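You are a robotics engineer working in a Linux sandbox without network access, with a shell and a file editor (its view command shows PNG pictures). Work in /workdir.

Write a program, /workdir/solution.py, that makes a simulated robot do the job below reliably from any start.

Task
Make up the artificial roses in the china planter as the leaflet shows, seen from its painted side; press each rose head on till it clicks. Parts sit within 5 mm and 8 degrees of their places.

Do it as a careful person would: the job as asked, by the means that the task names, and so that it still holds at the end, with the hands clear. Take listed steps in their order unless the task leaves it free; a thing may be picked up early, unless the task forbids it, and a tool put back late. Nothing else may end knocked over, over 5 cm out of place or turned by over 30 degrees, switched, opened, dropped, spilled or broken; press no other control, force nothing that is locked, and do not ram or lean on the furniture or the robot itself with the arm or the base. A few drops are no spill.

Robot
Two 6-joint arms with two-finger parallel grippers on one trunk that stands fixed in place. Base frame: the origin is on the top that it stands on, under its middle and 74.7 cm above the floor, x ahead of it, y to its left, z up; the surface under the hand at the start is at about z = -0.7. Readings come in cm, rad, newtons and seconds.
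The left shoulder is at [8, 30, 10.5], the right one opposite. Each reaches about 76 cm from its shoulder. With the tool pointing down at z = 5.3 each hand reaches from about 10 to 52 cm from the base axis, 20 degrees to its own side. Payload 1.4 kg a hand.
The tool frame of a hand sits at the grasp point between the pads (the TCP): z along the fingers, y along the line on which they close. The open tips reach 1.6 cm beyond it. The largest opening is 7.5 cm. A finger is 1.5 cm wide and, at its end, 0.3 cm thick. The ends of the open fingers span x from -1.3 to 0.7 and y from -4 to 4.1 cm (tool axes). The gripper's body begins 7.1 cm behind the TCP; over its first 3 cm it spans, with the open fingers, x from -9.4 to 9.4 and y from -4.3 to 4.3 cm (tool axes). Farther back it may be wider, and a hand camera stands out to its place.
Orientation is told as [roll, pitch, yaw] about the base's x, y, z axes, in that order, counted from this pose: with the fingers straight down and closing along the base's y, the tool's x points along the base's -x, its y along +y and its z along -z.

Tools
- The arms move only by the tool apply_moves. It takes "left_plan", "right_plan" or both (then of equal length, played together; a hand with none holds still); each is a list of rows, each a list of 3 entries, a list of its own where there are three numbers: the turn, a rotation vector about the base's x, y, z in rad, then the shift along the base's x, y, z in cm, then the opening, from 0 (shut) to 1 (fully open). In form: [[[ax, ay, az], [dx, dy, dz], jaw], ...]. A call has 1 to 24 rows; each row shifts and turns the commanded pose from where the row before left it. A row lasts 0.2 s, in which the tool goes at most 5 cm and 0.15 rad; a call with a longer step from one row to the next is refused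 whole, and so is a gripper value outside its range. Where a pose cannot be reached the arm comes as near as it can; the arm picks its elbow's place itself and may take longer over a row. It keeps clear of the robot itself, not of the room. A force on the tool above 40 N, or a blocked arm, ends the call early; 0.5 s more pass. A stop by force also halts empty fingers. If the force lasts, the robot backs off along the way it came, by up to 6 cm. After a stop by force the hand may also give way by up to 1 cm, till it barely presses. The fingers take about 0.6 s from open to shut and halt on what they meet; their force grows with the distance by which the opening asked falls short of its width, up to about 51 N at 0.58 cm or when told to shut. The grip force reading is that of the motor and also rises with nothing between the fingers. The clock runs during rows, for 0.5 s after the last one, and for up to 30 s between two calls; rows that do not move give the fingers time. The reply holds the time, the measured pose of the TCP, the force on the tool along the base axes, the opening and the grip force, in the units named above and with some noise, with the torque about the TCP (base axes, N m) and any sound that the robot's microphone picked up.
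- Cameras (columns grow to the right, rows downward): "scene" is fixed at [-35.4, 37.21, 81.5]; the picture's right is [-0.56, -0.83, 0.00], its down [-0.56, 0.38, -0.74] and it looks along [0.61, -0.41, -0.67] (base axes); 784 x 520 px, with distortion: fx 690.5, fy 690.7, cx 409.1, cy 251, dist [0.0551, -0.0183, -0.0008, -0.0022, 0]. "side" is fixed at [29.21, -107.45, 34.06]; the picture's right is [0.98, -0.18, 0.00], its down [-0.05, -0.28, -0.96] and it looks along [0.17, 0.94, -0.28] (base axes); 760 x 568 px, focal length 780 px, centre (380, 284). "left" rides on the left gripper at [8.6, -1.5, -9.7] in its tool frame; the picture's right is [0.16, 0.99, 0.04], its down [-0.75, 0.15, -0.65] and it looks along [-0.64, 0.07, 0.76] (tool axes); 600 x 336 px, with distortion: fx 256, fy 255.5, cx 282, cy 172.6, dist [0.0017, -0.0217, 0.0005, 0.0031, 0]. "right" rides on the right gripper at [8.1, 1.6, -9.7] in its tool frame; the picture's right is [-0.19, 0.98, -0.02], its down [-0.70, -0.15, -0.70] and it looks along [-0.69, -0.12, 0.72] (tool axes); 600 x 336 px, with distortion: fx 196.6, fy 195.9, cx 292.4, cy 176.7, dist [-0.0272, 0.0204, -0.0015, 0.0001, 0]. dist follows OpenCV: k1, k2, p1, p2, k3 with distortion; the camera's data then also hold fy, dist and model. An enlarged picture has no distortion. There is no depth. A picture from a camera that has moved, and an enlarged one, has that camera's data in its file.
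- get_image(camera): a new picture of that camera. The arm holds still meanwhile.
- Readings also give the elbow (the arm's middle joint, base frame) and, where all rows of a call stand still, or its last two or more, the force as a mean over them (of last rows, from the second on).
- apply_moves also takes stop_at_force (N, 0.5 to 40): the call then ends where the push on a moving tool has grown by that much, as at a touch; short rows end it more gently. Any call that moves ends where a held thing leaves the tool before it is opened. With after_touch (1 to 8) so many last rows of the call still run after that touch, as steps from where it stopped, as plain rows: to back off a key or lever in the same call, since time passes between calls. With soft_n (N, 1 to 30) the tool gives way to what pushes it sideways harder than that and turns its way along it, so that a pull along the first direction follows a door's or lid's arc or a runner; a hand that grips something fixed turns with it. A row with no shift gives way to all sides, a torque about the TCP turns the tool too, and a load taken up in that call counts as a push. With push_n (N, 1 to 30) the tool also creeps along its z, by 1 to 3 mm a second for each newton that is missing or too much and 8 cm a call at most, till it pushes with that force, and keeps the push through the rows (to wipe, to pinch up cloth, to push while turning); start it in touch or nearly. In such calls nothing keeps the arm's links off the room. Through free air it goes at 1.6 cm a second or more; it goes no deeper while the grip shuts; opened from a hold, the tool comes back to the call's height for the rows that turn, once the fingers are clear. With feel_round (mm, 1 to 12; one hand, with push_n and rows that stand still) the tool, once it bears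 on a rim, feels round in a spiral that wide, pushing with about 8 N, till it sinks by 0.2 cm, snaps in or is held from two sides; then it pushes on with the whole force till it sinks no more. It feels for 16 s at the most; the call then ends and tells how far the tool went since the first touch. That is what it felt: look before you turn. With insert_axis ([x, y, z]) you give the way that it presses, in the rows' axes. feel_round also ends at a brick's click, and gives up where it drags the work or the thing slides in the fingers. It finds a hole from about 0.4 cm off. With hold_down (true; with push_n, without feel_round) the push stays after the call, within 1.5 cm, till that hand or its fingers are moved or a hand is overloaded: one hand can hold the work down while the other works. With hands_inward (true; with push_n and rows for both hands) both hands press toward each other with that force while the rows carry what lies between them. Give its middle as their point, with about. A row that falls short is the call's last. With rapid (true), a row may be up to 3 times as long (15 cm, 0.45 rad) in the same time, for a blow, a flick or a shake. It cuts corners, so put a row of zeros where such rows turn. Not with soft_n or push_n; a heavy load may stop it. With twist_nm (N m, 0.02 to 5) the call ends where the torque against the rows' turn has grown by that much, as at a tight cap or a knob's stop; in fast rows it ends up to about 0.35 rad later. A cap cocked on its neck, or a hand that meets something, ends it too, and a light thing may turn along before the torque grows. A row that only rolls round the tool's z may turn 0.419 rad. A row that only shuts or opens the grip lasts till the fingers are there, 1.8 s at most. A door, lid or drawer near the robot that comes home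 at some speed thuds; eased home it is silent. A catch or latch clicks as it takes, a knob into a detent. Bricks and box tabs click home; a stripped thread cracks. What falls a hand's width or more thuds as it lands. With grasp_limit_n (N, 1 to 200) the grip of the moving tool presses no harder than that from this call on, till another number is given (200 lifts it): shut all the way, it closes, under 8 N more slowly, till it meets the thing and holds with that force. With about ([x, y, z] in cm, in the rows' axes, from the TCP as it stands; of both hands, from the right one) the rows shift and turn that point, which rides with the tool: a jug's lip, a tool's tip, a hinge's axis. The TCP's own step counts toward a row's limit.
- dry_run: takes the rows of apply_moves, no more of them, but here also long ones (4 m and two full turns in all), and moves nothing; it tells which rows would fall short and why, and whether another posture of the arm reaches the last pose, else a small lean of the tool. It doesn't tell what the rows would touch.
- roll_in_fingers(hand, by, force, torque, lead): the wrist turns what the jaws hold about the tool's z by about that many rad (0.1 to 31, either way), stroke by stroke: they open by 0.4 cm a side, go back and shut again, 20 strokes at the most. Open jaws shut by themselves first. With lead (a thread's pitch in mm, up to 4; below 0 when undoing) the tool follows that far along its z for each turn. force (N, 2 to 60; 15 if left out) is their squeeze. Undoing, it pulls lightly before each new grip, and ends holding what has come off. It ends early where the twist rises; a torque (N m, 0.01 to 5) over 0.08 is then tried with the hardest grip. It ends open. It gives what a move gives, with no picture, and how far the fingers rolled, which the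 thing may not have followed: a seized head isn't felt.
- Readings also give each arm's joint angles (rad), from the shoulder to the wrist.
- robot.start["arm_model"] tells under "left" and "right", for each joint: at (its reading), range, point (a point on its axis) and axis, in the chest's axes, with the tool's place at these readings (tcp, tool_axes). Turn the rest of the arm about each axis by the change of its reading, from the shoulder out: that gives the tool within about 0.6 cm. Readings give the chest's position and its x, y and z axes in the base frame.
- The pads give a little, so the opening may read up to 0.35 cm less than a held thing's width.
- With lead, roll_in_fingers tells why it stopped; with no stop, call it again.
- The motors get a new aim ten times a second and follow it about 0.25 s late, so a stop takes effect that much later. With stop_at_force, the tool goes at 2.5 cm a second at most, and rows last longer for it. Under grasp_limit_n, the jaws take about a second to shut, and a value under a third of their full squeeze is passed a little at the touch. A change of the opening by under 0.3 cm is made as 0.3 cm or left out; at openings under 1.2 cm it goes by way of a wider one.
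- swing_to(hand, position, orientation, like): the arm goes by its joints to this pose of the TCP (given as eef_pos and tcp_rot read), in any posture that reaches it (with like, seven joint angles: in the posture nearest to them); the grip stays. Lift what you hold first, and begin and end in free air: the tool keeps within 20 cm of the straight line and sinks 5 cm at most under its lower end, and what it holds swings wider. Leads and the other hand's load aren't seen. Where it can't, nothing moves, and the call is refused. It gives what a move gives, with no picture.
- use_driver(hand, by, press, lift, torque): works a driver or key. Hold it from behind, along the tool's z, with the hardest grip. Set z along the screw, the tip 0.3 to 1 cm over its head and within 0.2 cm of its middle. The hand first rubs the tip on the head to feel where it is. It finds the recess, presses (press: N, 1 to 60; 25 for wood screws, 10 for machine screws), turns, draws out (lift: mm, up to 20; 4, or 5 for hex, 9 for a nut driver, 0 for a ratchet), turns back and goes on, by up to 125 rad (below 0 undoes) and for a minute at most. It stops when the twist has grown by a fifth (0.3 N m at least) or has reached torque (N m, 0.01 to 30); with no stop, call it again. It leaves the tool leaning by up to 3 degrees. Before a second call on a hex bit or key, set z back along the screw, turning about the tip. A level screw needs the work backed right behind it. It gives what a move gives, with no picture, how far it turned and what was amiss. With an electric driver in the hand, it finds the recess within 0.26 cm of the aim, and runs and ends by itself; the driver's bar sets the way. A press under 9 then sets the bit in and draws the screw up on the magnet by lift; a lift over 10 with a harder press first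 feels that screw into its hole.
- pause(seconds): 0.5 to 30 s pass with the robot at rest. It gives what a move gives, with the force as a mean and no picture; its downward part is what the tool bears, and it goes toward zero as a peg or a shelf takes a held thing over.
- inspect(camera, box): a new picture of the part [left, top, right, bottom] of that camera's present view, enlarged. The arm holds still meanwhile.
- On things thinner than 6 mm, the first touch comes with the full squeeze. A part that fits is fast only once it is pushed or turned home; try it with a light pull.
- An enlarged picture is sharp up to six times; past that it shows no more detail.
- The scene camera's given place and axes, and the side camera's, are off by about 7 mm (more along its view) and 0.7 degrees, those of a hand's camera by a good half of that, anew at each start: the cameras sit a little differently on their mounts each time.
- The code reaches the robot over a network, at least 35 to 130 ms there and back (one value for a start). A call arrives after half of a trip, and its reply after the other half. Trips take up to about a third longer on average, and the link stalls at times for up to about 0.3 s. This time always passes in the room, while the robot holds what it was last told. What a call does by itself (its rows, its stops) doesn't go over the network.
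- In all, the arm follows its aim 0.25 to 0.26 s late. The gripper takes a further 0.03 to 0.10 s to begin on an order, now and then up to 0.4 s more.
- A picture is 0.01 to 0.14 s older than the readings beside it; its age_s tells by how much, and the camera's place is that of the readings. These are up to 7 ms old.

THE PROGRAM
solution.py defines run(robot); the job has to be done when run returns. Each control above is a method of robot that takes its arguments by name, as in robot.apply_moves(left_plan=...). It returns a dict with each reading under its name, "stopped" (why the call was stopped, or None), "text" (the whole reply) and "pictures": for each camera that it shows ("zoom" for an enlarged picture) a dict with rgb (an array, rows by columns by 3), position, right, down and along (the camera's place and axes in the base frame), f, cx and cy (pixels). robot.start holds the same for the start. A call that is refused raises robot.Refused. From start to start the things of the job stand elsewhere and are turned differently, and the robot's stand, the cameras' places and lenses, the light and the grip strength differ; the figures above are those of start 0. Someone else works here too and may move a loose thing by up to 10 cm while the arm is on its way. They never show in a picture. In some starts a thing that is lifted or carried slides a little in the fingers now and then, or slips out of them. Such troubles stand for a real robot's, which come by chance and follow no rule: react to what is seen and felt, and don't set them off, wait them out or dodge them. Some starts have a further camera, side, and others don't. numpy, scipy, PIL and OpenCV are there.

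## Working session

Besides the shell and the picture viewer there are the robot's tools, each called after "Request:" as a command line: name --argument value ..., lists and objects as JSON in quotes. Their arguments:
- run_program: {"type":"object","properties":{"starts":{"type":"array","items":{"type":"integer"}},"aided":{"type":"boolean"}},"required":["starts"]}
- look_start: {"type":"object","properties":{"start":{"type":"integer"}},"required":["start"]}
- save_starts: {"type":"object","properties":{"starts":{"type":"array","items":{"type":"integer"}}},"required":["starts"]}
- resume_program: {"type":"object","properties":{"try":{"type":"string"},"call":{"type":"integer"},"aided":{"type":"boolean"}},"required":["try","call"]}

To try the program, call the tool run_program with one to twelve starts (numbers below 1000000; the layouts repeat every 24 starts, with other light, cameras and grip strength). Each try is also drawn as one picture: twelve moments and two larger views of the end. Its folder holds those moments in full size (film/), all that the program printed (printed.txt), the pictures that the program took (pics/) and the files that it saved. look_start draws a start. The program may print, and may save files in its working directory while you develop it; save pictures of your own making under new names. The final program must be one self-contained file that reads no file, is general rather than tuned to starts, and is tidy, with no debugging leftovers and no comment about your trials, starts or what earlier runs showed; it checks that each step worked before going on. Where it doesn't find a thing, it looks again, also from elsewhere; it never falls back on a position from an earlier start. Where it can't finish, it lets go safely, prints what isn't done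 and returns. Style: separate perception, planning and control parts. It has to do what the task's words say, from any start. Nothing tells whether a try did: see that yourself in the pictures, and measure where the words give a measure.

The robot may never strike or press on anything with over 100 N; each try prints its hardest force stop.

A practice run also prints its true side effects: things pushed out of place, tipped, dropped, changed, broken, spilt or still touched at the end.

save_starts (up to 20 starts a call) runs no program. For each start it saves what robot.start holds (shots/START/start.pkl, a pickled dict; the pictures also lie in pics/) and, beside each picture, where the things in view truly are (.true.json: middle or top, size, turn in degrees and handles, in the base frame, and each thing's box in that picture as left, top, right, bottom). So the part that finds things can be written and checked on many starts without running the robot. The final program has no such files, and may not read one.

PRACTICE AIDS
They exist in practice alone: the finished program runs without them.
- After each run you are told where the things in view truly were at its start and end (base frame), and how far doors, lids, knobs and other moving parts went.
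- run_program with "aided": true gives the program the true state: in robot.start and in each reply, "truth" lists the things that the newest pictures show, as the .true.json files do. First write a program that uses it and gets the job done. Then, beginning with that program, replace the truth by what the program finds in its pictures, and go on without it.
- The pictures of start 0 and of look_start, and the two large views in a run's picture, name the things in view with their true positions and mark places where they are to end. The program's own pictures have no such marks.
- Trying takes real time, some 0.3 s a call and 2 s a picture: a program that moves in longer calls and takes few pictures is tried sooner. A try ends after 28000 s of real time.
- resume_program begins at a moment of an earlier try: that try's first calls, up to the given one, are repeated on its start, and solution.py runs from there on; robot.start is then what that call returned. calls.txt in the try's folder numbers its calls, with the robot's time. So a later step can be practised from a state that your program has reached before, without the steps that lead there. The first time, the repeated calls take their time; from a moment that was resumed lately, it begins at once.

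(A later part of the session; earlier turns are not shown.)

```bash
cd /workdir && cat src/60_arm.py src/65_station.py
```

```text
# =============================================================================================
# Control
# =============================================================================================

FRICTION_BAND = np.array([5.0, 11.0, 12.0, 12.5, 10.0, 5.5]) / 1000   # a joint trails its aim by this
JOINT_STIFFNESS = np.array([80.0, 80.0, 80.0, 10.0, 10.0, 10.0])      # N m per rad
AIM_TRIES = grid(*[np.linspace(-1, 1, 9)] * 3)
AIM_SCATTER = grid(*[(-0.05, 0.05)] * 3)


class Link:
    """Makes the calls to the robot, and hands the readings in each reply to both arms."""

    def __init__(self, robot):
        self.robot, self.arms, self.sounds = robot, [], ""

    def call(self, name, **arguments):
        try:
            reply = getattr(self.robot, name)(**arguments)
        except self.robot.Refused as refusal:
            raise Trouble(f"{name} was refused: {refusal}") from refusal
        for arm in self.arms:
            if arm.hand + "_eef_pos" in reply:
                arm.take_reading(reply)
        self.sounds += str(reply.get("heard") or "")
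        return reply


class Arm:
    """Moves one arm in calibrated coordinates, allowing for its friction, play and sag."""

    def __init__(self, link, hand):
        self.link, self.hand, self.motors = link, hand, MOTORS[hand]
        self.band, self.play = np.array([-FRICTION_BAND, FRICTION_BAND]), np.zeros(6)
        self.jaw, self.read, self.held, self.grip = 1.0, None, None, None
        self.reserved = []          # postures that the other arm has to leave free
        self.take_reading(link.robot.start)
        self.aim = self.motors.forward(self.read)
        self.lens = link.robot.start["pictures"][hand]
        axes = rot_exp(rot_log(np.c_[self.lens["right"], self.lens["down"], self.lens["along"]]))
        self.given_mount = inverse(self.aim) @ pose(axes, self.lens["position"])
        self.adopt(Calibration(hand, self.given_mount))

    def adopt(self, calibration):
        self.chain, self.mount = calibration.chain, calibration.mount
        self.bias, self.backlash = calibration.bias, calibration.backlash

    def take_reading(self, reply):
        rotation = Rotation.from_euler("xyz", reply[self.hand + "_tcp_rot"]).as_matrix() @ TOOL_DOWN
        q = self.motors.solve(pose(rotation, reply[self.hand + "_eef_pos"]))[0]
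        a, side = reply[self.hand + "_joint angles"], SIDE[self.hand]
        coarse = np.array([-side * a[0], a[1], a[3], a[4], -side * (a[5] - math.pi / 2), -side * a[6]])
        q = q if np.abs(q - coarse).max() < 0.05 else coarse
        if self.read is not None:
            self.play = np.clip(self.play + (q - self.read) / np.maximum(self.backlash, 1e-5), -1, 1)
        self.read = q
        self.width = float(reply[self.hand + "_gripper_width"])
        self.force = np.array(reply[self.hand + "_wrist_force"], float)
        if self.held:
            self.held.pose = self.pose @ self.grip

    def hold(self, part):
        """From now on the part, as it is placed, rides with the hand. A leaf gives in the grip."""
        self.held, self.grip = part, inverse(self.pose) @ part.pose
        if part.kind == "leaf":
            squash = np.clip(1 - (self.width + 0.07) / (2 * HUB_RADIUS * part.scale), 0, 0.35)
            part.form = np.eye(3) - squash * np.outer(self.grip[1, :3], self.grip[1, :3])

    def release(self):
        if self.held:
            self.held.form = np.eye(3)
        self.held = None

    def grips(self, part):
        """Whether the fingers stand about as far apart as the part is thick."""
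        handling = HANDLING[part.kind]
        return handling.least < self.width < handling.width * part.scale + 0.7

    @property
    def joints(self):
        return self.read + self.bias(self.read) + sag(self.read) - self.backlash * self.play

    @property
    def pose(self):
        return self.chain.forward(self.joints)

    @property
    def parked(self):
        return np.array([1.0 * SIDE[self.hand], -0.55, 1.45, 1.35, 0, 0])

    def balls(self, q=None):
        return np.column_stack(arm_balls(self.chain.links(self.joints if q is None else q), self.width, self.mount))

    def motor_angles(self, q):
        return q - self.bias(q) - sag(q)

    def lead(self):
        """How far each joint's aim lies ahead of its reading."""
        return self.motors.solve(self.aim)[0] - self.read

    def send(self, aims, **options):
        """Plays a list of aims for the tool, one row each."""
        for first in range(0, len(aims), 24):
            rows, aim = [], self.aim
            for T in aims[first:first + 24]:
                turn = np.round(rot_log(T[:3, :3] @ aim[:3, :3].T), 3)
                shift = np.round(T[:3, 3] - aim[:3, 3], 2)
                aim = pose(rot_exp(turn) @ aim[:3, :3], aim[:3, 3] + shift)
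                rows.append([turn.tolist(), shift.tolist(), self.jaw])
            reply = self.link.call("apply_moves", **{self.hand + "_plan": rows}, **options)
            stopped = reply["stopped"] or "".join(key for key in reply if "out of reach" in key)
            self.aim = self.motors.forward(self.read) if stopped else aim
            for arm in self.link.arms:
                arm.check_hold(stopped)
            if stopped:
                raise Trouble(f"the {self.hand} arm stopped short: {stopped}")

    def check_hold(self, stopped):
        part = self.held
        if part and ("left the tool" in stopped or not self.grips(part)):
            self.release()
            raise Dropped(f"the {part.name} slipped out of the fingers")

    def rows_along(self, corners, speed):
        """Aims for a run through motor angles that eases in and out."""
        fine = np.vstack([np.linspace(a, b, 3 + int(np.abs(b - a).max() / 0.05))[:-1]
                          for a, b in zip(corners, corners[1:])] + [corners[-1]])
        change = np.diff(self.motors.forward(fine), axis=0)
        effort = np.max([length(change[:, :3, 3]) / 4.4, np.abs(np.diff(fine, axis=0)).max(1) / 0.2,
                         np.linalg.norm(change[:, :3, :3], axis=(1, 2)) / math.sqrt(2) / 0.135], axis=0)
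        along = np.r_[0, np.cumsum(effort + 1e-6)] / speed
        pace = np.r_[0.5, np.ones(math.ceil(along[-1]) - 1), 0.5]
        marks = np.cumsum(pace) / pace.sum() * along[-1]
        rows = np.array([np.interp(marks, along, fine[:, j]) for j in range(6)]).T
        return list(self.motors.forward(np.clip(rows, JOINT_LOW + 0.012, JOINT_HIGH - 0.012)))

    def follow(self, path, speed=1.0, smooth=False):
        """Runs through joint-space waypoints, resting at each unless they lie on a smooth line."""
        corners = [self.motors.solve(self.aim)[0]] + [self.motor_angles(q) for q in path]
        aims = []
        for run in [corners] if smooth else zip(corners, corners[1:]):
            aims += self.rows_along(run, speed)
            aims.append(aims[-1])
        self.band += 0.3 * (np.array([-FRICTION_BAND, FRICTION_BAND]) - self.band)
        self.send(aims + aims[-1:])

    def glide(self, target, speed=0.3):
        """Moves the tool to a pose on a straight line, each joint's aim leading by its friction."""
        start = self.pose
        shares = np.linspace(0, 1, 5)[:, None]
        turn = rot_log(target[:3, :3] @ start[:3, :3].T)
        line = pose(rot_exp(shares * turn) @ start[:3, :3], start[:3, 3] + shares * (target[:3, 3] - start[:3, 3]))
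        q, room = self.chain.solve(line)
        if room[1:].min() < -0.05:
            raise Trouble(f"a straight move of the {self.hand} arm is out of reach")
        steps = np.diff(q, axis=0)
        self.follow(np.vstack([q[0] + 0.1 * steps[0], q[1:]])
                    + 0.8 * FRICTION_BAND * np.tanh(np.vstack([steps[0], steps]) / 0.002), speed, smooth=True)

    def slide(self, shift, pace=1.0):
        """Shifts the aim along a straight line, pace cm a row."""
        count = max(1, math.ceil(length(shift) / pace))
        self.send([shifted(self.aim, shift * (k + 1) / count) for k in range(count)])

    def nudge(self, shift, point=(0, 0, 0), weights=(1, 1, 0.5), pace=0.6):
        """Shifts a point of the tool, picking the aim that gets it there through the joints' friction."""
        links = self.motors.links(self.read)
        response = jacobian(links, apply(links[-1], point))[:3]
        to_joints = np.linalg.inv(jacobian(links, links[-1][:3, 3]))[:, :3]
        lead, before, best = self.lead(), self.read, np.array(shift, float)
        for reach in (1.2, 0.35, 0.1, 0.03):
            tries = best + reach * AIM_TRIES
            leads = lead + (tries[:, None] + AIM_SCATTER) @ to_joints.T
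            steps = leads - np.clip(leads, *self.band)
            slack = np.clip(steps, -self.backlash * (1 + self.play), self.backlash * (1 - self.play))
            misses = ((steps - slack) @ response.T - shift) * weights
            cost = (misses ** 2).sum(2).mean(1) + 1e-5 * (((leads - steps) / FRICTION_BAND) ** 2).sum(2).mean(1)
            best = tries[np.argmin(cost)]
        self.slide(best, pace)
        lead, step = self.lead(), self.read - before
        for row, sign in enumerate((-1, 1)):
            at_edge = (sign * step > 0.002 + 2 * self.backlash) | (sign * lead > sign * self.band[row])
            limits = np.sort([sign * 0.1 * FRICTION_BAND, sign * 2.2 * FRICTION_BAND], axis=0)
            self.band[row] = np.clip(self.band[row] + 0.5 * at_edge * (lead - self.band[row]), *limits)

    def settle(self, target, point=(0, 0, 0), across=0.05, height=0.12, tries=6):
        """Brings a point of the tool to a place, within the given errors if it can."""
        for attempt in range(tries):
            miss = target - apply(self.pose, point)
            if length(miss[:2]) < across * (1 + 0.1 * attempt) and abs(miss[2]) < height:
                return True
            if attempt and length(self.force) > 9:
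                break
            self.nudge(miss, point, (1, 1, min(1.0, 1.3 * across / height)))
        return False

    def presser(self, point):
        """Gives a function that pushes a point of the tool straight down with a force, keeping it in line."""
        start, correction = self.motors.forward(self.read), np.zeros(6)

        def push(force, **options):
            tool = shifted(start, UP * (self.motors.forward(self.read) - start)[2, 3])
            q = self.motors.solve(tool)[0]
            correction[:] = np.clip(correction + 0.6 * (q - self.read), -0.08, 0.08)
            torque = jacobian(self.motors.links(q), apply(tool, point))[2] * force / 100
            aims = self.rows_along([self.motors.solve(self.aim)[0], q + correction - torque / JOINT_STIFFNESS], 0.4)
            self.send(aims + aims[-1:], **options)
        return push

    def set_opening(self, width, force=None, rows=3):
        self.jaw = float(np.clip(width / FULL_OPENING, 0, 1))
        self.send([self.aim] * rows, **({"grasp_limit_n": float(force)} if force else {}))

    def photograph(self, points=None, margin=0.0):
        """An undistorted picture from the hand's camera, enlarged round the points if some are given."""
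        lens = View(self.lens, self.pose @ self.mount)
        low, high = np.zeros(2), lens.size
        if points is not None:
            pixels = np.clip(lens.project(points), 0, lens.size)
            span = (np.ptp(pixels, axis=0) + 2 * margin * lens.pixels_per_cm(points.mean(0))) / lens.size
            span = np.clip(span.max(), 1 / 6, 1) * lens.size
            low = np.clip((pixels.min(0) + pixels.max(0) - span) / 2, 0, lens.size - span)
            high = low + span
        return self.link.call("inspect", camera=self.hand, box=[round(v) for v in (*low, *high)])["pictures"]["zoom"]


TALLEST_THING = 20.5


class Station:
    """Both arms and what is known of the table: moves safely, and takes pictures."""

    def __init__(self, robot):
        self.link = Link(robot)
        self.arms = self.link.arms = [Arm(self.link, hand) for hand in SIDE]
        self.fixtures = {"leaflet": (pose(position=(80, 0, 0)), (30, 60, 29), 0.0)}
        self.floor, self.parts, self.bare_spots = TALLEST_THING, [], []
        cells = grid(np.arange(-4.0, 80, 5), np.arange(-72.0, 74, 5), [2.0])
        self.table = cells[np.min([length((cells - arm.chain.foot)[:, :2]) for arm in self.arms], axis=0) < 72]

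    def other(self, arm):
        return self.arms[self.arms[0] is arm]

    @property
    def free_arms(self):
        return [arm for arm in self.arms if not arm.held]

    def space(self, arm, opening=None, without=(), alone=False, extra=()):
        """The room that an arm has: now, or with the other arm parked, or with parts taken away or added."""
        solids = [part.solid() for part in (*self.parts, *extra) if part not in (*without, arm.held)]
        other, load = self.other(arm), None
        if arm.held:
            balls = arm.held.balls()
            load = np.c_[apply(arm.grip, balls[:, :3]), balls[:, 3]]
        others = [other.balls(q)[:-FINGER_COUNT] for q in other.reserved] + [other.balls(other.parked if alone else None)]
        return Space(arm, [*self.fixtures.values(), *solids], self.floor, np.vstack(others),
                     max(arm.width, arm.jaw * FULL_OPENING) if opening is None else opening, load)

    def screens(self):
        """The fingers and fixtures, as wedges that block the sight."""
        return ([wedge for arm in self.arms for wedge in finger_wedges(arm.pose, arm.width)]
                + [solid_wedge(solid) for name, solid in self.fixtures.items() if name != "wall"])

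    def wedges(self, without=()):
        return [wedge for part in self.parts if part not in without for wedge in part.wedges()]

    def view(self, arm, points=None, margin=0.0):
        balls = np.vstack([STAND_BALLS] + [each.balls()[:-FINGER_COUNT] for each in self.arms])
        return View(arm.photograph(points, margin), arm.pose @ arm.mount, arm.hand, balls, self.screens())

    def move(self, arm, q):
        if travel(q, arm.joints) > 1.5:
            path = plan_path(self.space(arm), arm.joints, q)
            if path is None:
                raise Trouble(f"no free way for the {arm.hand} arm")
            arm.follow(path, 0.7 if arm.held else 1.0)

    def visit(self, arm, postures):
        """Goes to each of the postures that it can get to."""
        for q in postures:
            try:
                self.move(arm, q)
            except Dropped:
                raise
            except Trouble as trouble:
                note("skipped", trouble)
                continue
            yield q

    def park(self, arm):
        self.move(arm, arm.parked)

    def rise(self):
        """Lifts both hands straight up over everything, leaning them no more than the reach demands."""
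        for arm in self.arms:
            start, path = arm.pose, []
            axis = np.cross(unit(start[:3, 3] - arm.chain.foot), UP)
            leans = rot_exp(np.linspace(0, 1, 21)[:, None] * unit(axis)) @ start[:3, :3]
            for height in np.linspace(start[2, 3] + 1, TALLEST_THING + 5, 8):
                q, room = arm.chain.solve(pose(leans, np.r_[start[:2, 3], height]))
                path.append(q[np.argmax(np.minimum(room, 0.05))])
            arm.follow(path, 0.7, smooth=True)
            arm.jaw = 0.0

    def overview(self, cells, count):
        """Pictures of some cells of the table from high up, in tiles."""
        arms = self.free_arms
        for arm in arms:
            self.park(arm)
            arm.jaw = 0.0
        spaces, views = [self.space(arm, 0.0) for arm in arms], []
        for space in spaces:
            space.floor = TALLEST_THING
        wedges = [solid_wedge(self.fixtures["leaflet"]), *(solid_wedge(part.solid()) for part in self.parts[:2])]
        for arm, postures in zip(arms, plan_survey(spaces, arms, cells, wedges, count)):
            for _ in self.visit(arm, postures):
                lens = View(arm.lens, arm.pose @ arm.mount, None, arm.balls())
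                shown = cells[lens.shows(cells, 0, wedges)]
                tiles = (lens.project(shown) > lens.size / 2) @ [1, 2]
                views += [self.view(arm, shown[tiles == tile], 3.0) for tile in range(4) if (tiles == tile).sum() > 3]
            self.park(arm)
        return views

    def look_at(self, points, margin, elevation, beside=(), without=()):
        """Takes the free arm that is better placed for it to where it sees the points. Gives its view, or None."""
        sight = points, self.screens(), self.wedges(without), beside, elevation
        plans = [(*plan_watch(self.space(arm, 0.0), arm, *sight), arm) for arm in self.free_arms]
        for _, q, arm in sorted(plans, key=lambda plan: -plan[0]):
            if q is not None:
                if self.space(arm).clearance(arm.joints)[0] > 1.0:
                    arm.jaw = 0.0
                for _ in self.visit(arm, [q]):
                    return self.view(arm, points, margin)
        return None


class LeafletReader:
    """Finds the leaflet, and calibrates both arms on views of it."""

    def __init__(self, station):
        self.station, self.size = station, 1.0
        self.sightings, self.postures, self.whites = [], [], {hand: [] for hand in SIDE}
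        self.sheet = self.find()
        station.fixtures.update(leaflet=leaflet_solid(self.sheet, 1.0, 5.0), wall=wall_solid(self.sheet, []))
        self.model = sheet_layout(4)
        self.reference = self.face()
        self.model = flatten(blur(self.reference, 1.3), np.linalg.inv(sheet_raster(SHEET_DETAIL)), 4)

    def find(self):
        """The sheet's rough pose."""
        planes = [sheet_pose(np.array([x, y, 13.0]), facing)
                  for x, y, facing in grid(np.arange(54, 92, 3.5), [-18, 0, 18], np.arange(-0.8, 0.81, 0.16))]
        for out, turn in ((16, 0.3), (20, 0.0), (24, 0.6)):
            found = []
            for arm in self.station.arms:
                side = SIDE[arm.hand]
                self.station.move(arm, arm.chain.solve(pose(tool_rotation(-side * turn, 0.8), (40, side * out, 28)))[0])
                view = self.station.view(arm)
                score, homography = search_sheet(view, planes, 14.0)
                if score > 0.25:
                    sheet = sheet_from_homography(view, homography)
                    view = self.station.view(arm, apply(sheet, SHEET_POINTS), 5.0)
                    found.append((*align_sheet(view, sheet_to_picture(view, sheet), sheet_layout(4)), view))
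            score, homography, view = max(found, key=lambda item: item[0], default=(0, None, None))
            if score > 0.55:
                return sheet_from_homography(view, homography)
        raise Trouble("the leaflet was not found")

    def face(self):
        """A flattened grey picture of the whole sheet, taken from in front of it."""
        for border in (2.5, 1.5, 0.5, 0.0, -1.0):
            corners = apply(self.sheet, grid(*np.linspace(-border, SHEET + border, 3).T, [0]))
            view = self.station.look_at(corners, 2.0, (0.3, 0.8), [corners[1]])
            score, homography = self.match(view) if view else (0.0, None)
            note("face", border, score)
            if score > 0.6:
                self.sheet = sheet_from_homography(view, homography)
                return flatten(view.rgb, sheet_to_picture(view, self.sheet), SHEET_DETAIL).mean(2)
        raise Trouble("the leaflet could not be seen as a whole")

    @property
    def scaled(self):
        return self.sheet @ np.diag([self.size, self.size, 1, 1])

    @property
    def floor(self):
        """The table's height, as the leaflet's stand tells it."""
        return apply(self.scaled, (SHEET[0] / 2, SHEET[1], 0))[2] - 0.7

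    def match(self, view):
        _, homography = search_sheet(view, [self.scaled @ pose(position=UP * depth) for depth in (-6, -3, 0, 3, 6)], 8.0)
        return (0.0, None) if homography is None else align_sheet(view, homography, self.model)

    def sight(self, arm):
        view = self.station.view(arm, apply(self.scaled, SHEET_POINTS), 3.0)
        _, homography = self.match(view)
        pairs = None if homography is None else match_sheet(view, homography, self.reference)
        if pairs is not None:
            self.sightings.append((view, *pairs))
            self.postures.append((arm.hand, arm.read + sag(arm.read), arm.play))
            self.whites[arm.hand].append(paper_white(flatten(view.rgb, cv2.findHomography(*pairs)[0], 4)))

    def calibrate(self, count):
        """Takes about count more views with each hand, and fits the arms to all views so far."""
        station = self.station
        for arm in station.arms:
            wanted = len(self.whites[arm.hand]) + count
            for _ in range(3):
                missing = wanted - len(self.whites[arm.hand])
                if missing >= 2:
                    for _ in station.visit(arm, plan_calibration(station.space(arm), arm, self.sheet, missing)):
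                        self.sight(arm)
            station.park(arm)
        if min(map(len, self.whites.values())) < 4:
            raise Trouble("the leaflet could not be seen well enough")
        mounts = {arm.hand: arm.given_mount for arm in station.arms}
        fitted, self.sheet, self.size = calibrate(self.postures, true_sheet_poses(self.sightings), mounts, self.sheet)
        for arm in station.arms:
            arm.adopt(fitted[arm.hand])
        station.fixtures.update(leaflet=leaflet_solid(self.sheet, self.size, 0.8),
                                wall=wall_solid(self.sheet, station.parts))

    def colours(self):
        """The roses' colours from left to right, once two close looks at the leaflet agree on them."""
        eyes, readings = [], []
        for _ in range(6):
            view = self.station.look_at(apply(self.scaled, SHEET_ROSES), 4.0, (0.3, 1.0), eyes[-1:])
            if view:
                flat = flatten(blur(view.rgb, 1.0), sheet_to_picture(view, self.scaled), SHEET_DETAIL)
                colours = read_colours(flat, np.median(self.whites[view.hand], axis=0))
                if colours and colours in readings:
                    return colours
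                eyes.append(view.eye), readings.append(colours)
        raise Trouble("the colours on the leaflet could not be read")
```

```bash
cd /workdir && cat src/70_inspect.py src/15_kit.py
```

```text
class Inspector:
    """Finds the parts with the hands' cameras, and keeps their poses up to date."""

    SURE = 0.5          # share of a part that has to show its colour for a fit to count
    DOUBTS = {"planter": doubt(0.8, 0.6, 0.0, 0.06, 0.02), "block": doubt(0.8, 0.6, 0.02, 0.06, 0.02),
              "stem": doubt(0.5, 0.6, 0.04, 0.05), "leaf": doubt(0.7, 0.6, 0.06, 0.1), "rose": doubt(0.7, 0.6, 0.06, 0.1)}
    HELD_DOUBTS = {"block": doubt(0.4, 0.4, 0.04, 0.02), "stem": doubt(0.25, 0.35, 0.06),
                   "leaf": doubt(0.3, 0.3, 0.1, 0.08), "rose": doubt(0.35, 0.35, 0.1)}
    BASE_DOUBTS = {"planter": doubt(0.4, 0.3, 0.0, 0.015), "block": doubt(0.3, 0.3, 0.004, 0.012),
                   "stem": doubt(0.45, 0.3, 0.02)}
    JOINT_ELEVATIONS = {"block": (0.25, 0.8), "stem": (0.4, 0.85), "leaf": (0.0, 0.5), "rose": (-0.05, 0.35)}

    def __init__(self, station, leaflet):
        self.station = station
        views = station.overview(station.table, 14)
        self.palette = Palette({hand: np.median(whites, axis=0) for hand, whites in leaflet.whites.items()}, views)
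        for more in (8, 8, 0):
            survey = Survey(views, self.palette, station.table)
            parts, unsure = survey.find_kit(leaflet.floor)
            if not (unsure and more):
                break
            views += station.overview(station.table, more)
        station.parts, station.floor = parts, parts[0].foot[2]
        station.table = station.table[within(survey.region, station.table, -3.0)]
        station.fixtures.update(rack=rack_solid(rack_round(parts[2:7], station.floor), parts[0].scale),
                                wall=wall_solid(leaflet.sheet, parts))

    def take_stock(self):
        """Looks closely at every part; the planter and the block give the kit's size and the table's height."""
        station = self.station
        planter, block = station.parts[:2]
        self.locate(planter), self.locate(block)
        station.floor, scale = np.mean([(part.foot[2], part.scale) for part in (planter, block)], axis=0)
        for part in station.parts:
            part.scale = scale
        if self.painted_side(planter) > 0:
            planter.pose = planter.pose @ pose(rot_z(math.pi))
        station.parts[2:7] = self.racked_stems(station.parts[2:7])
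        for part in [part for part in station.parts[2:] if not self.examine(part)]:
            self.locate(part)

    def racked_stems(self, stems):
        """The stems in the rack, told apart in views from beside it."""
        station, scale, views = self.station, stems[0].scale, []
        rack = rack_round(stems, station.floor)
        tips = apply(rack, scale * grid(RACK_HOLES, [0], [7.0, 20.0]))
        for low, high in ((0.05, 0.45), (0.3, 0.8), (0.1, 0.6), (0.3, 1.0)):
            beside = [apply(rack, 99 * ALONG)] + [view.eye for view in views[-1:]]
            views += filter(None, [station.look_at(tips, 2.0, (low, high), beside, stems)])
            if len(views) > 1:
                clear, found = Survey(views, self.palette, tips).stems_in(rack, scale)
                if clear > 0.35:
                    station.fixtures["rack"] = rack_solid(rack_round(found, station.floor), scale)
                    return found
        return stems

    def painted_side(self, planter):
        """The sign of the planter's y on its painted side."""
        station, eyes = self.station, []
        near = -np.sign(planter.pose[:3, 1] @ planter.foot)
        for side in (near, -near) * 3:
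            face = planter.at(grid(np.linspace(-5, 5, 60), [side * (PLANTER[1] / 2 + 0.05)], np.linspace(1.6, 4.0, 12)))
            view = station.look_at(face[::53], 1.5, (0.15, 0.95), [planter.at(ALONG * 99), *eyes[-1:]])
            if view:
                shown, middle = view.shows(face, 2, station.wedges()), face.mean(0)
                detail = view.pixels_per_cm(middle) * side * unit(view.eye - middle) @ planter.pose[:3, 1]
                if shown.mean() > 0.4 and detail > 6:
                    paint = sample(np.float32(self.palette.mask(view, "paint")), view.project(face[shown])[None]).mean()
                    note("paint", side, near, paint, detail)
                    if not 0.01 < paint < 0.04:
                        return side if paint > 0.02 else -side
                eyes.append(view.eye)
        raise Trouble("the planter's painted side could not be told")

    def fit(self, part, views, spread, guesses=None):
        """Fits a part to views. If they do not bear it out, it is left as it was."""
        before = part.pose, part.scale
        if place_part(part, views, self.palette, self.station.wedges([part]), spread, guesses) > self.SURE:
            return True
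        part.pose, part.scale = before
        return False

    def examine(self, part):
        """Looks at a part from two sides; tells whether it is about where it was believed to be."""
        station, views = self.station, []
        lying = is_lying(part, station.floor)
        for elevation in ((0.6, 1.25), (0.15, 0.7)) if lying else ((0.1, 0.8), (0.1, 0.6)):
            sight = [view.eye for view in views], [part]
            view = (station.look_at(part.extent(), 3.0, elevation, *sight)
                    or station.look_at(part.extent(), 3.0, (-0.4, 1.5), *sight))
            views += [view] if view else []
        return self.fit(part, views, self.DOUBTS[part.kind], resting_poses(part, station.floor))

    def search(self, part, radius):
        """Looks over the table within a radius of a lost part, and puts it where it most likely is."""
        station = self.station
        cells = station.table[length((station.table - part.middle)[:, :2]) < radius]
        if len(cells) < 8:
            return
        survey = Survey(station.overview(cells, min(5 + len(cells) // 25, 14)), self.palette, cells)
        survey.hide([other for other in station.parts if other is not part])
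        spread = self.DOUBTS[part.kind]
        found = [survey.find(part.name, station.floor, part.scale, spread, rest) for rest in REST_POSES[part.kind][:3]]
        part.pose = max(found, key=lambda item: item[0])[1].pose

    def locate(self, part):
        """Makes sure of a part's pose, and searches for it if it has gone."""
        for radius in (0, 18, 200, 200):
            if radius:
                self.search(part, radius)
            if self.examine(part):
                return
        raise Trouble(f"the {part.name} was not found")

    def track(self, planter, mounted):
        """Makes sure of the planter's pose; if it has moved, the parts mounted in it go with it."""
        before, corners = planter.pose, planter.extent()
        self.locate(planter)
        if planter.pose[:3, 0] @ before[:3, 0] < 0:
            planter.pose = planter.pose @ pose(rot_z(math.pi))
        if length(planter.extent() - corners).max() < 0.8:
            planter.pose = before
        for part in mounted:
            part.pose = planter.pose @ inverse(before) @ part.pose

    def confirm(self, arm, part):
        """Checks that a part still lies before the hand, and corrects its place across the fingers."""
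        station, before, middle = self.station, part.pose, part.middle
        view = station.view(arm, part.extent(), 2.5)
        if view.shows(np.vstack([part.extent(), middle]), 0, station.wedges([part])).mean() < 0.3:
            return
        spread = doubt(0.6, 0.2, 0.01, 0.05)
        if not self.fit(part, [view], spread) or length(part.middle - middle) > 1.0:
            raise Trouble(f"the {part.name} is not where it was")
        closing = arm.pose[:3, 1]
        note("  confirm", (part.middle - middle) @ arm.pose[:3, :3])
        part.pose = shifted(before, closing * (closing @ (part.middle - middle)))

    def watch(self, arm, step):
        """Finds a held part and its base in the same pictures, with the other hand brought up to look on."""
        station, part, base = self.station, step.part, step.base
        points, before = self.joint_points(step), (part.pose, base.pose)
        views = [station.view(arm, points, 1.5)]
        eyes = [view.eye for view in views if view.shows(points).mean() > 0.4]
        for widen in (1, 1, 2, 3):
            view = station.look_at(points, 1.5, self.JOINT_ELEVATIONS[part.kind], eyes, [part, base])
            view = view or station.look_at(points, 1.5, (-0.1, 1.1), eyes, [part, base])
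            if view:
                views.append(view), eyes.append(view.eye)
            if len(eyes) > 1:
                part.pose, base.pose = before
                eyes = self.fit_joint(arm, step, views, widen)
                if self.crossing(eyes, step.mouth) > 0.35:
                    return arm.hold(part)
        part.pose, base.pose = before
        raise Trouble(f"the {part.name} could not be seen over the {base.name}")

    def measure(self, arm, step):
        """Looks again at a held part and its base. Tells whether both were seen."""
        station, points, before = self.station, self.joint_points(step), (step.part.pose, step.base.pose)
        views = [station.view(each, points, 1.0) for each in station.arms]
        eyes = self.fit_joint(arm, step, views, 0)
        if self.crossing(eyes, step.mouth) < 0.35 and step.sunk < 0:
            view = station.look_at(points, 1.0, self.JOINT_ELEVATIONS[step.part.kind], eyes, [step.part, step.base])
            if view:
                step.part.pose, step.base.pose = before
                eyes = self.fit_joint(arm, step, views + [view], 0)
        if not eyes:
            step.part.pose, step.base.pose = before
        arm.hold(step.part)
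        return bool(eyes)

    @staticmethod
    def joint_points(step):
        if step.part.kind == "block":
            return np.vstack([step.part.extent(), step.base.extent()])
        low = 0.1 if step.part.kind == "stem" else -1.5 - max(step.sunk, 0)
        return np.vstack([step.mouth + ring(0.7, z, 4)[1:] for z in np.linspace(low, max(1 - step.sunk, low + 2), 3)])

    @staticmethod
    def crossing(eyes, point):
        """The sine of the widest angle, seen from above, at which two eyes' lines of sight cross at a point."""
        bearings = np.array([bearing(eye - point) for eye in eyes])
        return np.abs(np.sin(bearings[:, None] - bearings)).max(initial=0.0)

    def fit_joint(self, arm, step, views, widen):
        """Fits a held part and its base, after a search if widen > 0. Gives the eyes of the views that show both."""
        part, base, wedges = step.part, step.base, self.station.wedges
        spreads = [self.HELD_DOUBTS[part.kind], self.BASE_DOUBTS[base.kind]]
        if widen:
            for thing, spread, pivot in zip((part, base), spreads, (arm.pose[:3, 3], step.mouth)):
                seen = patches(thing, views, self.palette, wedges([thing]), widen, 8 if part.kind == "block" else 14)
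                search_pose(thing, [patch for patch in seen if patch], widen * spread, pivot)
        spreads = [np.minimum(spread, doubt(0.2, 0.2, 0.05, 0.05)) for spread in spreads]
        seen = [patches(thing, views, self.palette, wedges([thing]), 0.3, 16 if part.kind == "block" else 35)
                for thing in (part, base)]
        drifts = [0.04 if view.hand == arm.hand else 0.35 for view in views]
        support, cov = fit_edges([part, base], seen, spreads, drifts, step.mouth)
        note("  joint", widen, support.ravel(), [round(float(colour_share(s)), 2) for s in seen], "rel", part.foot - step.mouth, "tilt", part.axis[:2], base.axis[:2], "twist", step.twist,
             "sd", np.sqrt(np.diag(cov)[3:6] + np.diag(cov)[10:13] - 2 * np.diag(cov[3:6, 10:13])), "slip", apply(inverse(arm.pose), part.foot) - arm.grip[:3, 3], "cross", self.crossing([v.eye for v in views], step.mouth))
        return [view.eye for view, share in zip(views, support.min(0)) if share > 0.3]

    def check(self, step):
        """Finds a part that was let go at its seat, first from where the hands are."""
        part = step.part
        views = [self.station.view(arm, part.extent(), 1.5) for arm in self.station.arms]
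        if not (self.fit(part, views, self.DOUBTS[part.kind] * [1, 1, 1, 0.5, 0.5, 0.5, 0.01]) and step.seated):
            self.locate(part)
        note("check", part.name, "offset", step.offset, "high", step.depth - step.sunk, "twist", step.twist, step.seated)


# ---- The kit at its nominal size. A part's origin is the middle of its foot; x is its long way ----

PLANTER, PLANTER_WALL, PLANTER_FLOOR = np.array([26.5, 6.5, 5.7]), 0.55, 1.0
BLOCK, HOLE_RADIUS, HOLES = np.array([25.1, 5.1, 6.1]), 0.435, 4.95 * np.arange(-2, 3)
STEM_HEIGHT = {"short stem": 11.65, "medium stem": 15.0, "long stem": 18.4}
STEM_ROW = ("short stem", "medium stem", "long stem", "medium stem", "short stem")
STEM_RADIUS, TIP_RADIUS, COLLAR_DEPTH = 0.33, 0.25, 5.3
HUB_RADIUS, HUB_HEIGHT, BORE_RADIUS = 0.635, 1.6, 0.305
BLADE = np.array([[0.65, 0.05, 0.42], [1.3, 0.45, 0.7], [2.0, 0.91, 1.02], [2.7, 1.28, 1.3], [3.4, 1.4, 1.51],
                  [4.1, 1.18, 1.65], [4.8, 0.67, 1.73], [5.55, 0.05, 1.76]])
CALYX_RADIUS, CALYX_HEIGHT, SOCKET_DEPTH = 0.6, 1.1, 1.0
PETALS = ((1.3, 1.1), (2.35, 2.0), (2.0, 2.9), (1.15, 3.5))
ROSE_COLOURS = ("red", "pink", "yellow", "blue", "white")
BOARD_HEIGHT = 1.5          # the kit's flat boards may lie anywhere on the table
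RACK, RACK_FLOOR, RACK_HOLES = np.array([21.5, 3.6, 3.8]), 0.6, 4.16 * np.arange(-2, 3)


def ring(radius, z, count, x=0.0):
    return radius * heading(np.linspace(0, 2 * math.pi, count + 1)) + [x, 0, z]


def revolved(*profile):
    return np.vstack([ring(radius, z, 10) for radius, z in profile])


def rectangle(size, z):
    return np.array([[1, 1, 0], [-1, 1, 0], [-1, -1, 0], [1, -1, 0], [1, 1, 0]]) * size / 2 + [0, 0, z]


def box_lines(size):
    foot, top = rectangle(size, 0), rectangle(size, size[2])
    return [foot, top, *np.stack([foot, top], 1)[:4]]


class Shape:
    """What a kind of part looks like, and the room that it takes.

    pieces are convex bodies (colour, corners), lines its sharp edges, rods (radius, from z, to z) its
    cylinders, whose outline depends on the view, and bulk (z, half sizes, radius) a rounded box round it.
    Edges are looked for every spacing cm; ragged ones less often, and less strictly.
    """

    def __init__(self, pieces, lines, rods, bulk, spacing, ragged=()):
        self.pieces, self.bulk, self.spacing, self.wedges, self.clouds = pieces, bulk, spacing, [], {}
        self.corners = np.vstack([corners for _, corners in pieces])
        for colour, corners in pieces:
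            hull = ConvexHull(corners)
            self.wedges.append(np.unique(hull.equations.round(5), axis=0) * [1, 1, 1, -1])
            faces = corners[hull.simplices]
            areas = np.cumsum(length(np.cross(faces[:, 1] - faces[:, 0], faces[:, 2] - faces[:, 0])))
            faces = faces[np.searchsorted(areas, np.linspace(0, areas[-1], int(np.clip(2 * areas[-1], 20, 90))))]
            cloud = np.einsum("ij,ijk->ik", RANDOM.dirichlet(np.ones(3), len(faces)), faces)
            self.clouds[colour] = np.vstack([self.clouds.get(colour, np.zeros((0, 3))), cloud])
        points, tangents = [], []
        for line, step in [(line, spacing) for line in lines] + [(line, 0.6) for line in ragged]:
            for a, b in zip(line, line[1:]):
                count = max(1, round(length(b - a) / step))
                points.extend(a + (b - a) * (np.arange(count)[:, None] + 0.5) / count)
                tangents.extend([step * unit(b - a)] * count)
        self.points, self.tangents = np.array(points), np.array(tangents)
        self.rods = np.array([(radius, z) for radius, low, high in rods
                              for z in np.linspace(low, high, 4 + int((high - low) / spacing))]).reshape(-1, 2)

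    def edges(self, eye):
        """Points on the edges that an eye may see, and from each the step along its edge to the next."""
        facing = unit(eye * [1, 1, 0]) * np.minimum(self.rods[:, :1] / max(length(eye[:2]), 1e-6), 1)
        beside = np.cross(UP, unit(eye * [1, 1, 0])) * np.sqrt(1 - length(facing) ** 2 + 1e-9)[:, None]
        flanks = [self.rods[:, :1] * (facing + side * beside) + self.rods[:, 1:] * UP for side in (1, -1)]
        upward = np.tile(self.spacing * UP, (2 * len(self.rods), 1))
        return np.vstack([self.points, *flanks]), np.vstack([self.tangents, upward])


def planter_shape():
    outer, inner = rectangle(PLANTER - 0.1, 0), rectangle(PLANTER - 2 * PLANTER_WALL, 0)
    walls = [np.vstack([outer[k:k + 2], inner[k:k + 2]]) for k in range(4)]
    pieces = [("china", np.vstack([base, base + UP * height]))
              for base, height in zip(walls + [outer], [PLANTER[2] - 0.1] * 4 + [PLANTER_FLOOR])]
    return Shape(pieces, box_lines(PLANTER - [0.1, 0.1, 0.05]), [], (PLANTER[2] / 2, PLANTER / 2, 0.0), 0.9)


def block_shape():
    lines = box_lines(BLOCK) + [ring(HOLE_RADIUS, BLOCK[2], 16, x) for x in HOLES]
    return Shape([("green", np.vstack(lines[:2]))], lines, [], (BLOCK[2] / 2, BLOCK / 2, 0.0), 0.9)


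def stem_shape(height):
    neck = height - (COLLAR_DEPTH if height > 13 else 2.5)
    pieces = [("green", revolved((STEM_RADIUS, 0.1), (STEM_RADIUS, neck - 0.4))),
              ("green", revolved((TIP_RADIUS, neck - 0.4), (TIP_RADIUS, height - 0.1)))]
    lines = [ring(0.21, 0, 10), ring(0.18, height, 10)]
    if height > 13:
        pieces.append(("green", revolved((STEM_RADIUS, neck - 0.55), (0.53, neck - 0.2), (0.53, neck))))
        lines.append(ring(0.53, neck, 12))
    rods = [(STEM_RADIUS, 0.3, neck - 0.7), (TIP_RADIUS, neck + 0.2, height - 0.2)]
    return Shape(pieces, lines, rods, (height / 2, (0, 0, height / 2 - 0.4), 0.4), 0.25)


def leaf_shape():
    blade = np.vstack([BLADE, BLADE[::-1] * [1, -1, 1]])
    blades = [blade, blade * [-1, -1, 1]]
    pieces = [("green", revolved((HUB_RADIUS, 0), (HUB_RADIUS, HUB_HEIGHT)))]
    pieces += [("green", np.vstack([outline, outline - 0.06 * UP])) for outline in blades]
    lines = [ring(HUB_RADIUS, 0, 30), ring(HUB_RADIUS, HUB_HEIGHT, 20), ring(BORE_RADIUS, HUB_HEIGHT, 14)]
    rods = [(HUB_RADIUS, 0.05, 0.25), (HUB_RADIUS, 0.3, 0.55), (HUB_RADIUS, 0.65, 1.5)]
    return Shape(pieces, lines, rods, (1.0, (4.5, 0.45, 0), 1.0), 0.2, blades)


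def rose_shape(colour):
    pieces = [("green", revolved((CALYX_RADIUS, 0), (CALYX_RADIUS, CALYX_HEIGHT))), (colour, revolved(*PETALS))]
    return Shape(pieces, [ring(CALYX_RADIUS, 0, 20)], [(CALYX_RADIUS, 0.08, 0.8)], (1.75, (0.45, 0.45, 0), 1.75), 0.2)


SHAPES = {"planter": planter_shape(), "block": block_shape(), "leaf": leaf_shape(),
          **{name: stem_shape(height) for name, height in STEM_HEIGHT.items()},
          **{colour + " rose": rose_shape(colour) for colour in ROSE_COLOURS}}
REST_POSES = {"planter": [np.eye(3)], "block": [np.eye(3)], "stem": [np.eye(3), rot_y(1.55), rot_y(-1.55)],
              "leaf": rot_x(np.array([0, 1.08, -1.08, math.pi])),
              "rose": [np.eye(3), *rot_exp(0.8 * heading(np.arange(6) * math.pi / 3)), rot_x(math.pi)]}


class Part:
    """One thing of the kit, and where it is believed to be."""

    form = np.eye(3)            # how it is squashed, in its own frame

    def __init__(self, name, place, scale=1.0):
        self.name, self.kind, self.shape = name, name.split()[-1], SHAPES[name]
        self.pose, self.scale = place, scale

    def at(self, points):
        return apply(self.pose, self.scale * np.asarray(points, float) @ self.form)

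    def local(self, points):
        return apply(inverse(self.pose), points) @ np.linalg.inv(self.scale * self.form)

    @property
    def axis(self):
        return self.pose[:3, 2]

    @property
    def foot(self):
        return self.pose[:3, 3]

    @property
    def middle(self):
        return self.at(UP * self.shape.bulk[0])

    @property
    def top(self):
        return self.at(UP * 2 * self.shape.bulk[0])

    def extent(self):
        """A few points that span the part."""
        z, half, radius = self.shape.bulk
        return self.at(np.unique(grid(*[(-1, 1)] * 3) * (np.array(half) + 0.4 * radius * (radius > 1)), axis=0) + UP * z)

    def solid(self):
        _, half, radius = self.shape.bulk
        return pose(self.pose[:3, :3], self.middle), self.scale * np.array(half), self.scale * radius

    def balls(self):
        """Balls that cover the part, in its own frame."""
        z, half, radius = self.shape.bulk
        inset = min(min(half), 1.0)
        centres = grid(*[np.linspace(inset - h, h - inset, 1 + int(1.5 * (h - inset) + 0.4)) for h in half])
        return self.scale * np.c_[centres + UP * z, np.full(len(centres), radius + inset)]

    def wedges(self):
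        turn = np.linalg.inv(self.form) @ self.pose[:3, :3].T
        normals = [planes[:, :3] @ turn for planes in self.shape.wedges]
        return [np.c_[n, self.scale * planes[:, 3] + n @ self.foot] for n, planes in zip(normals, self.shape.wedges)]
```

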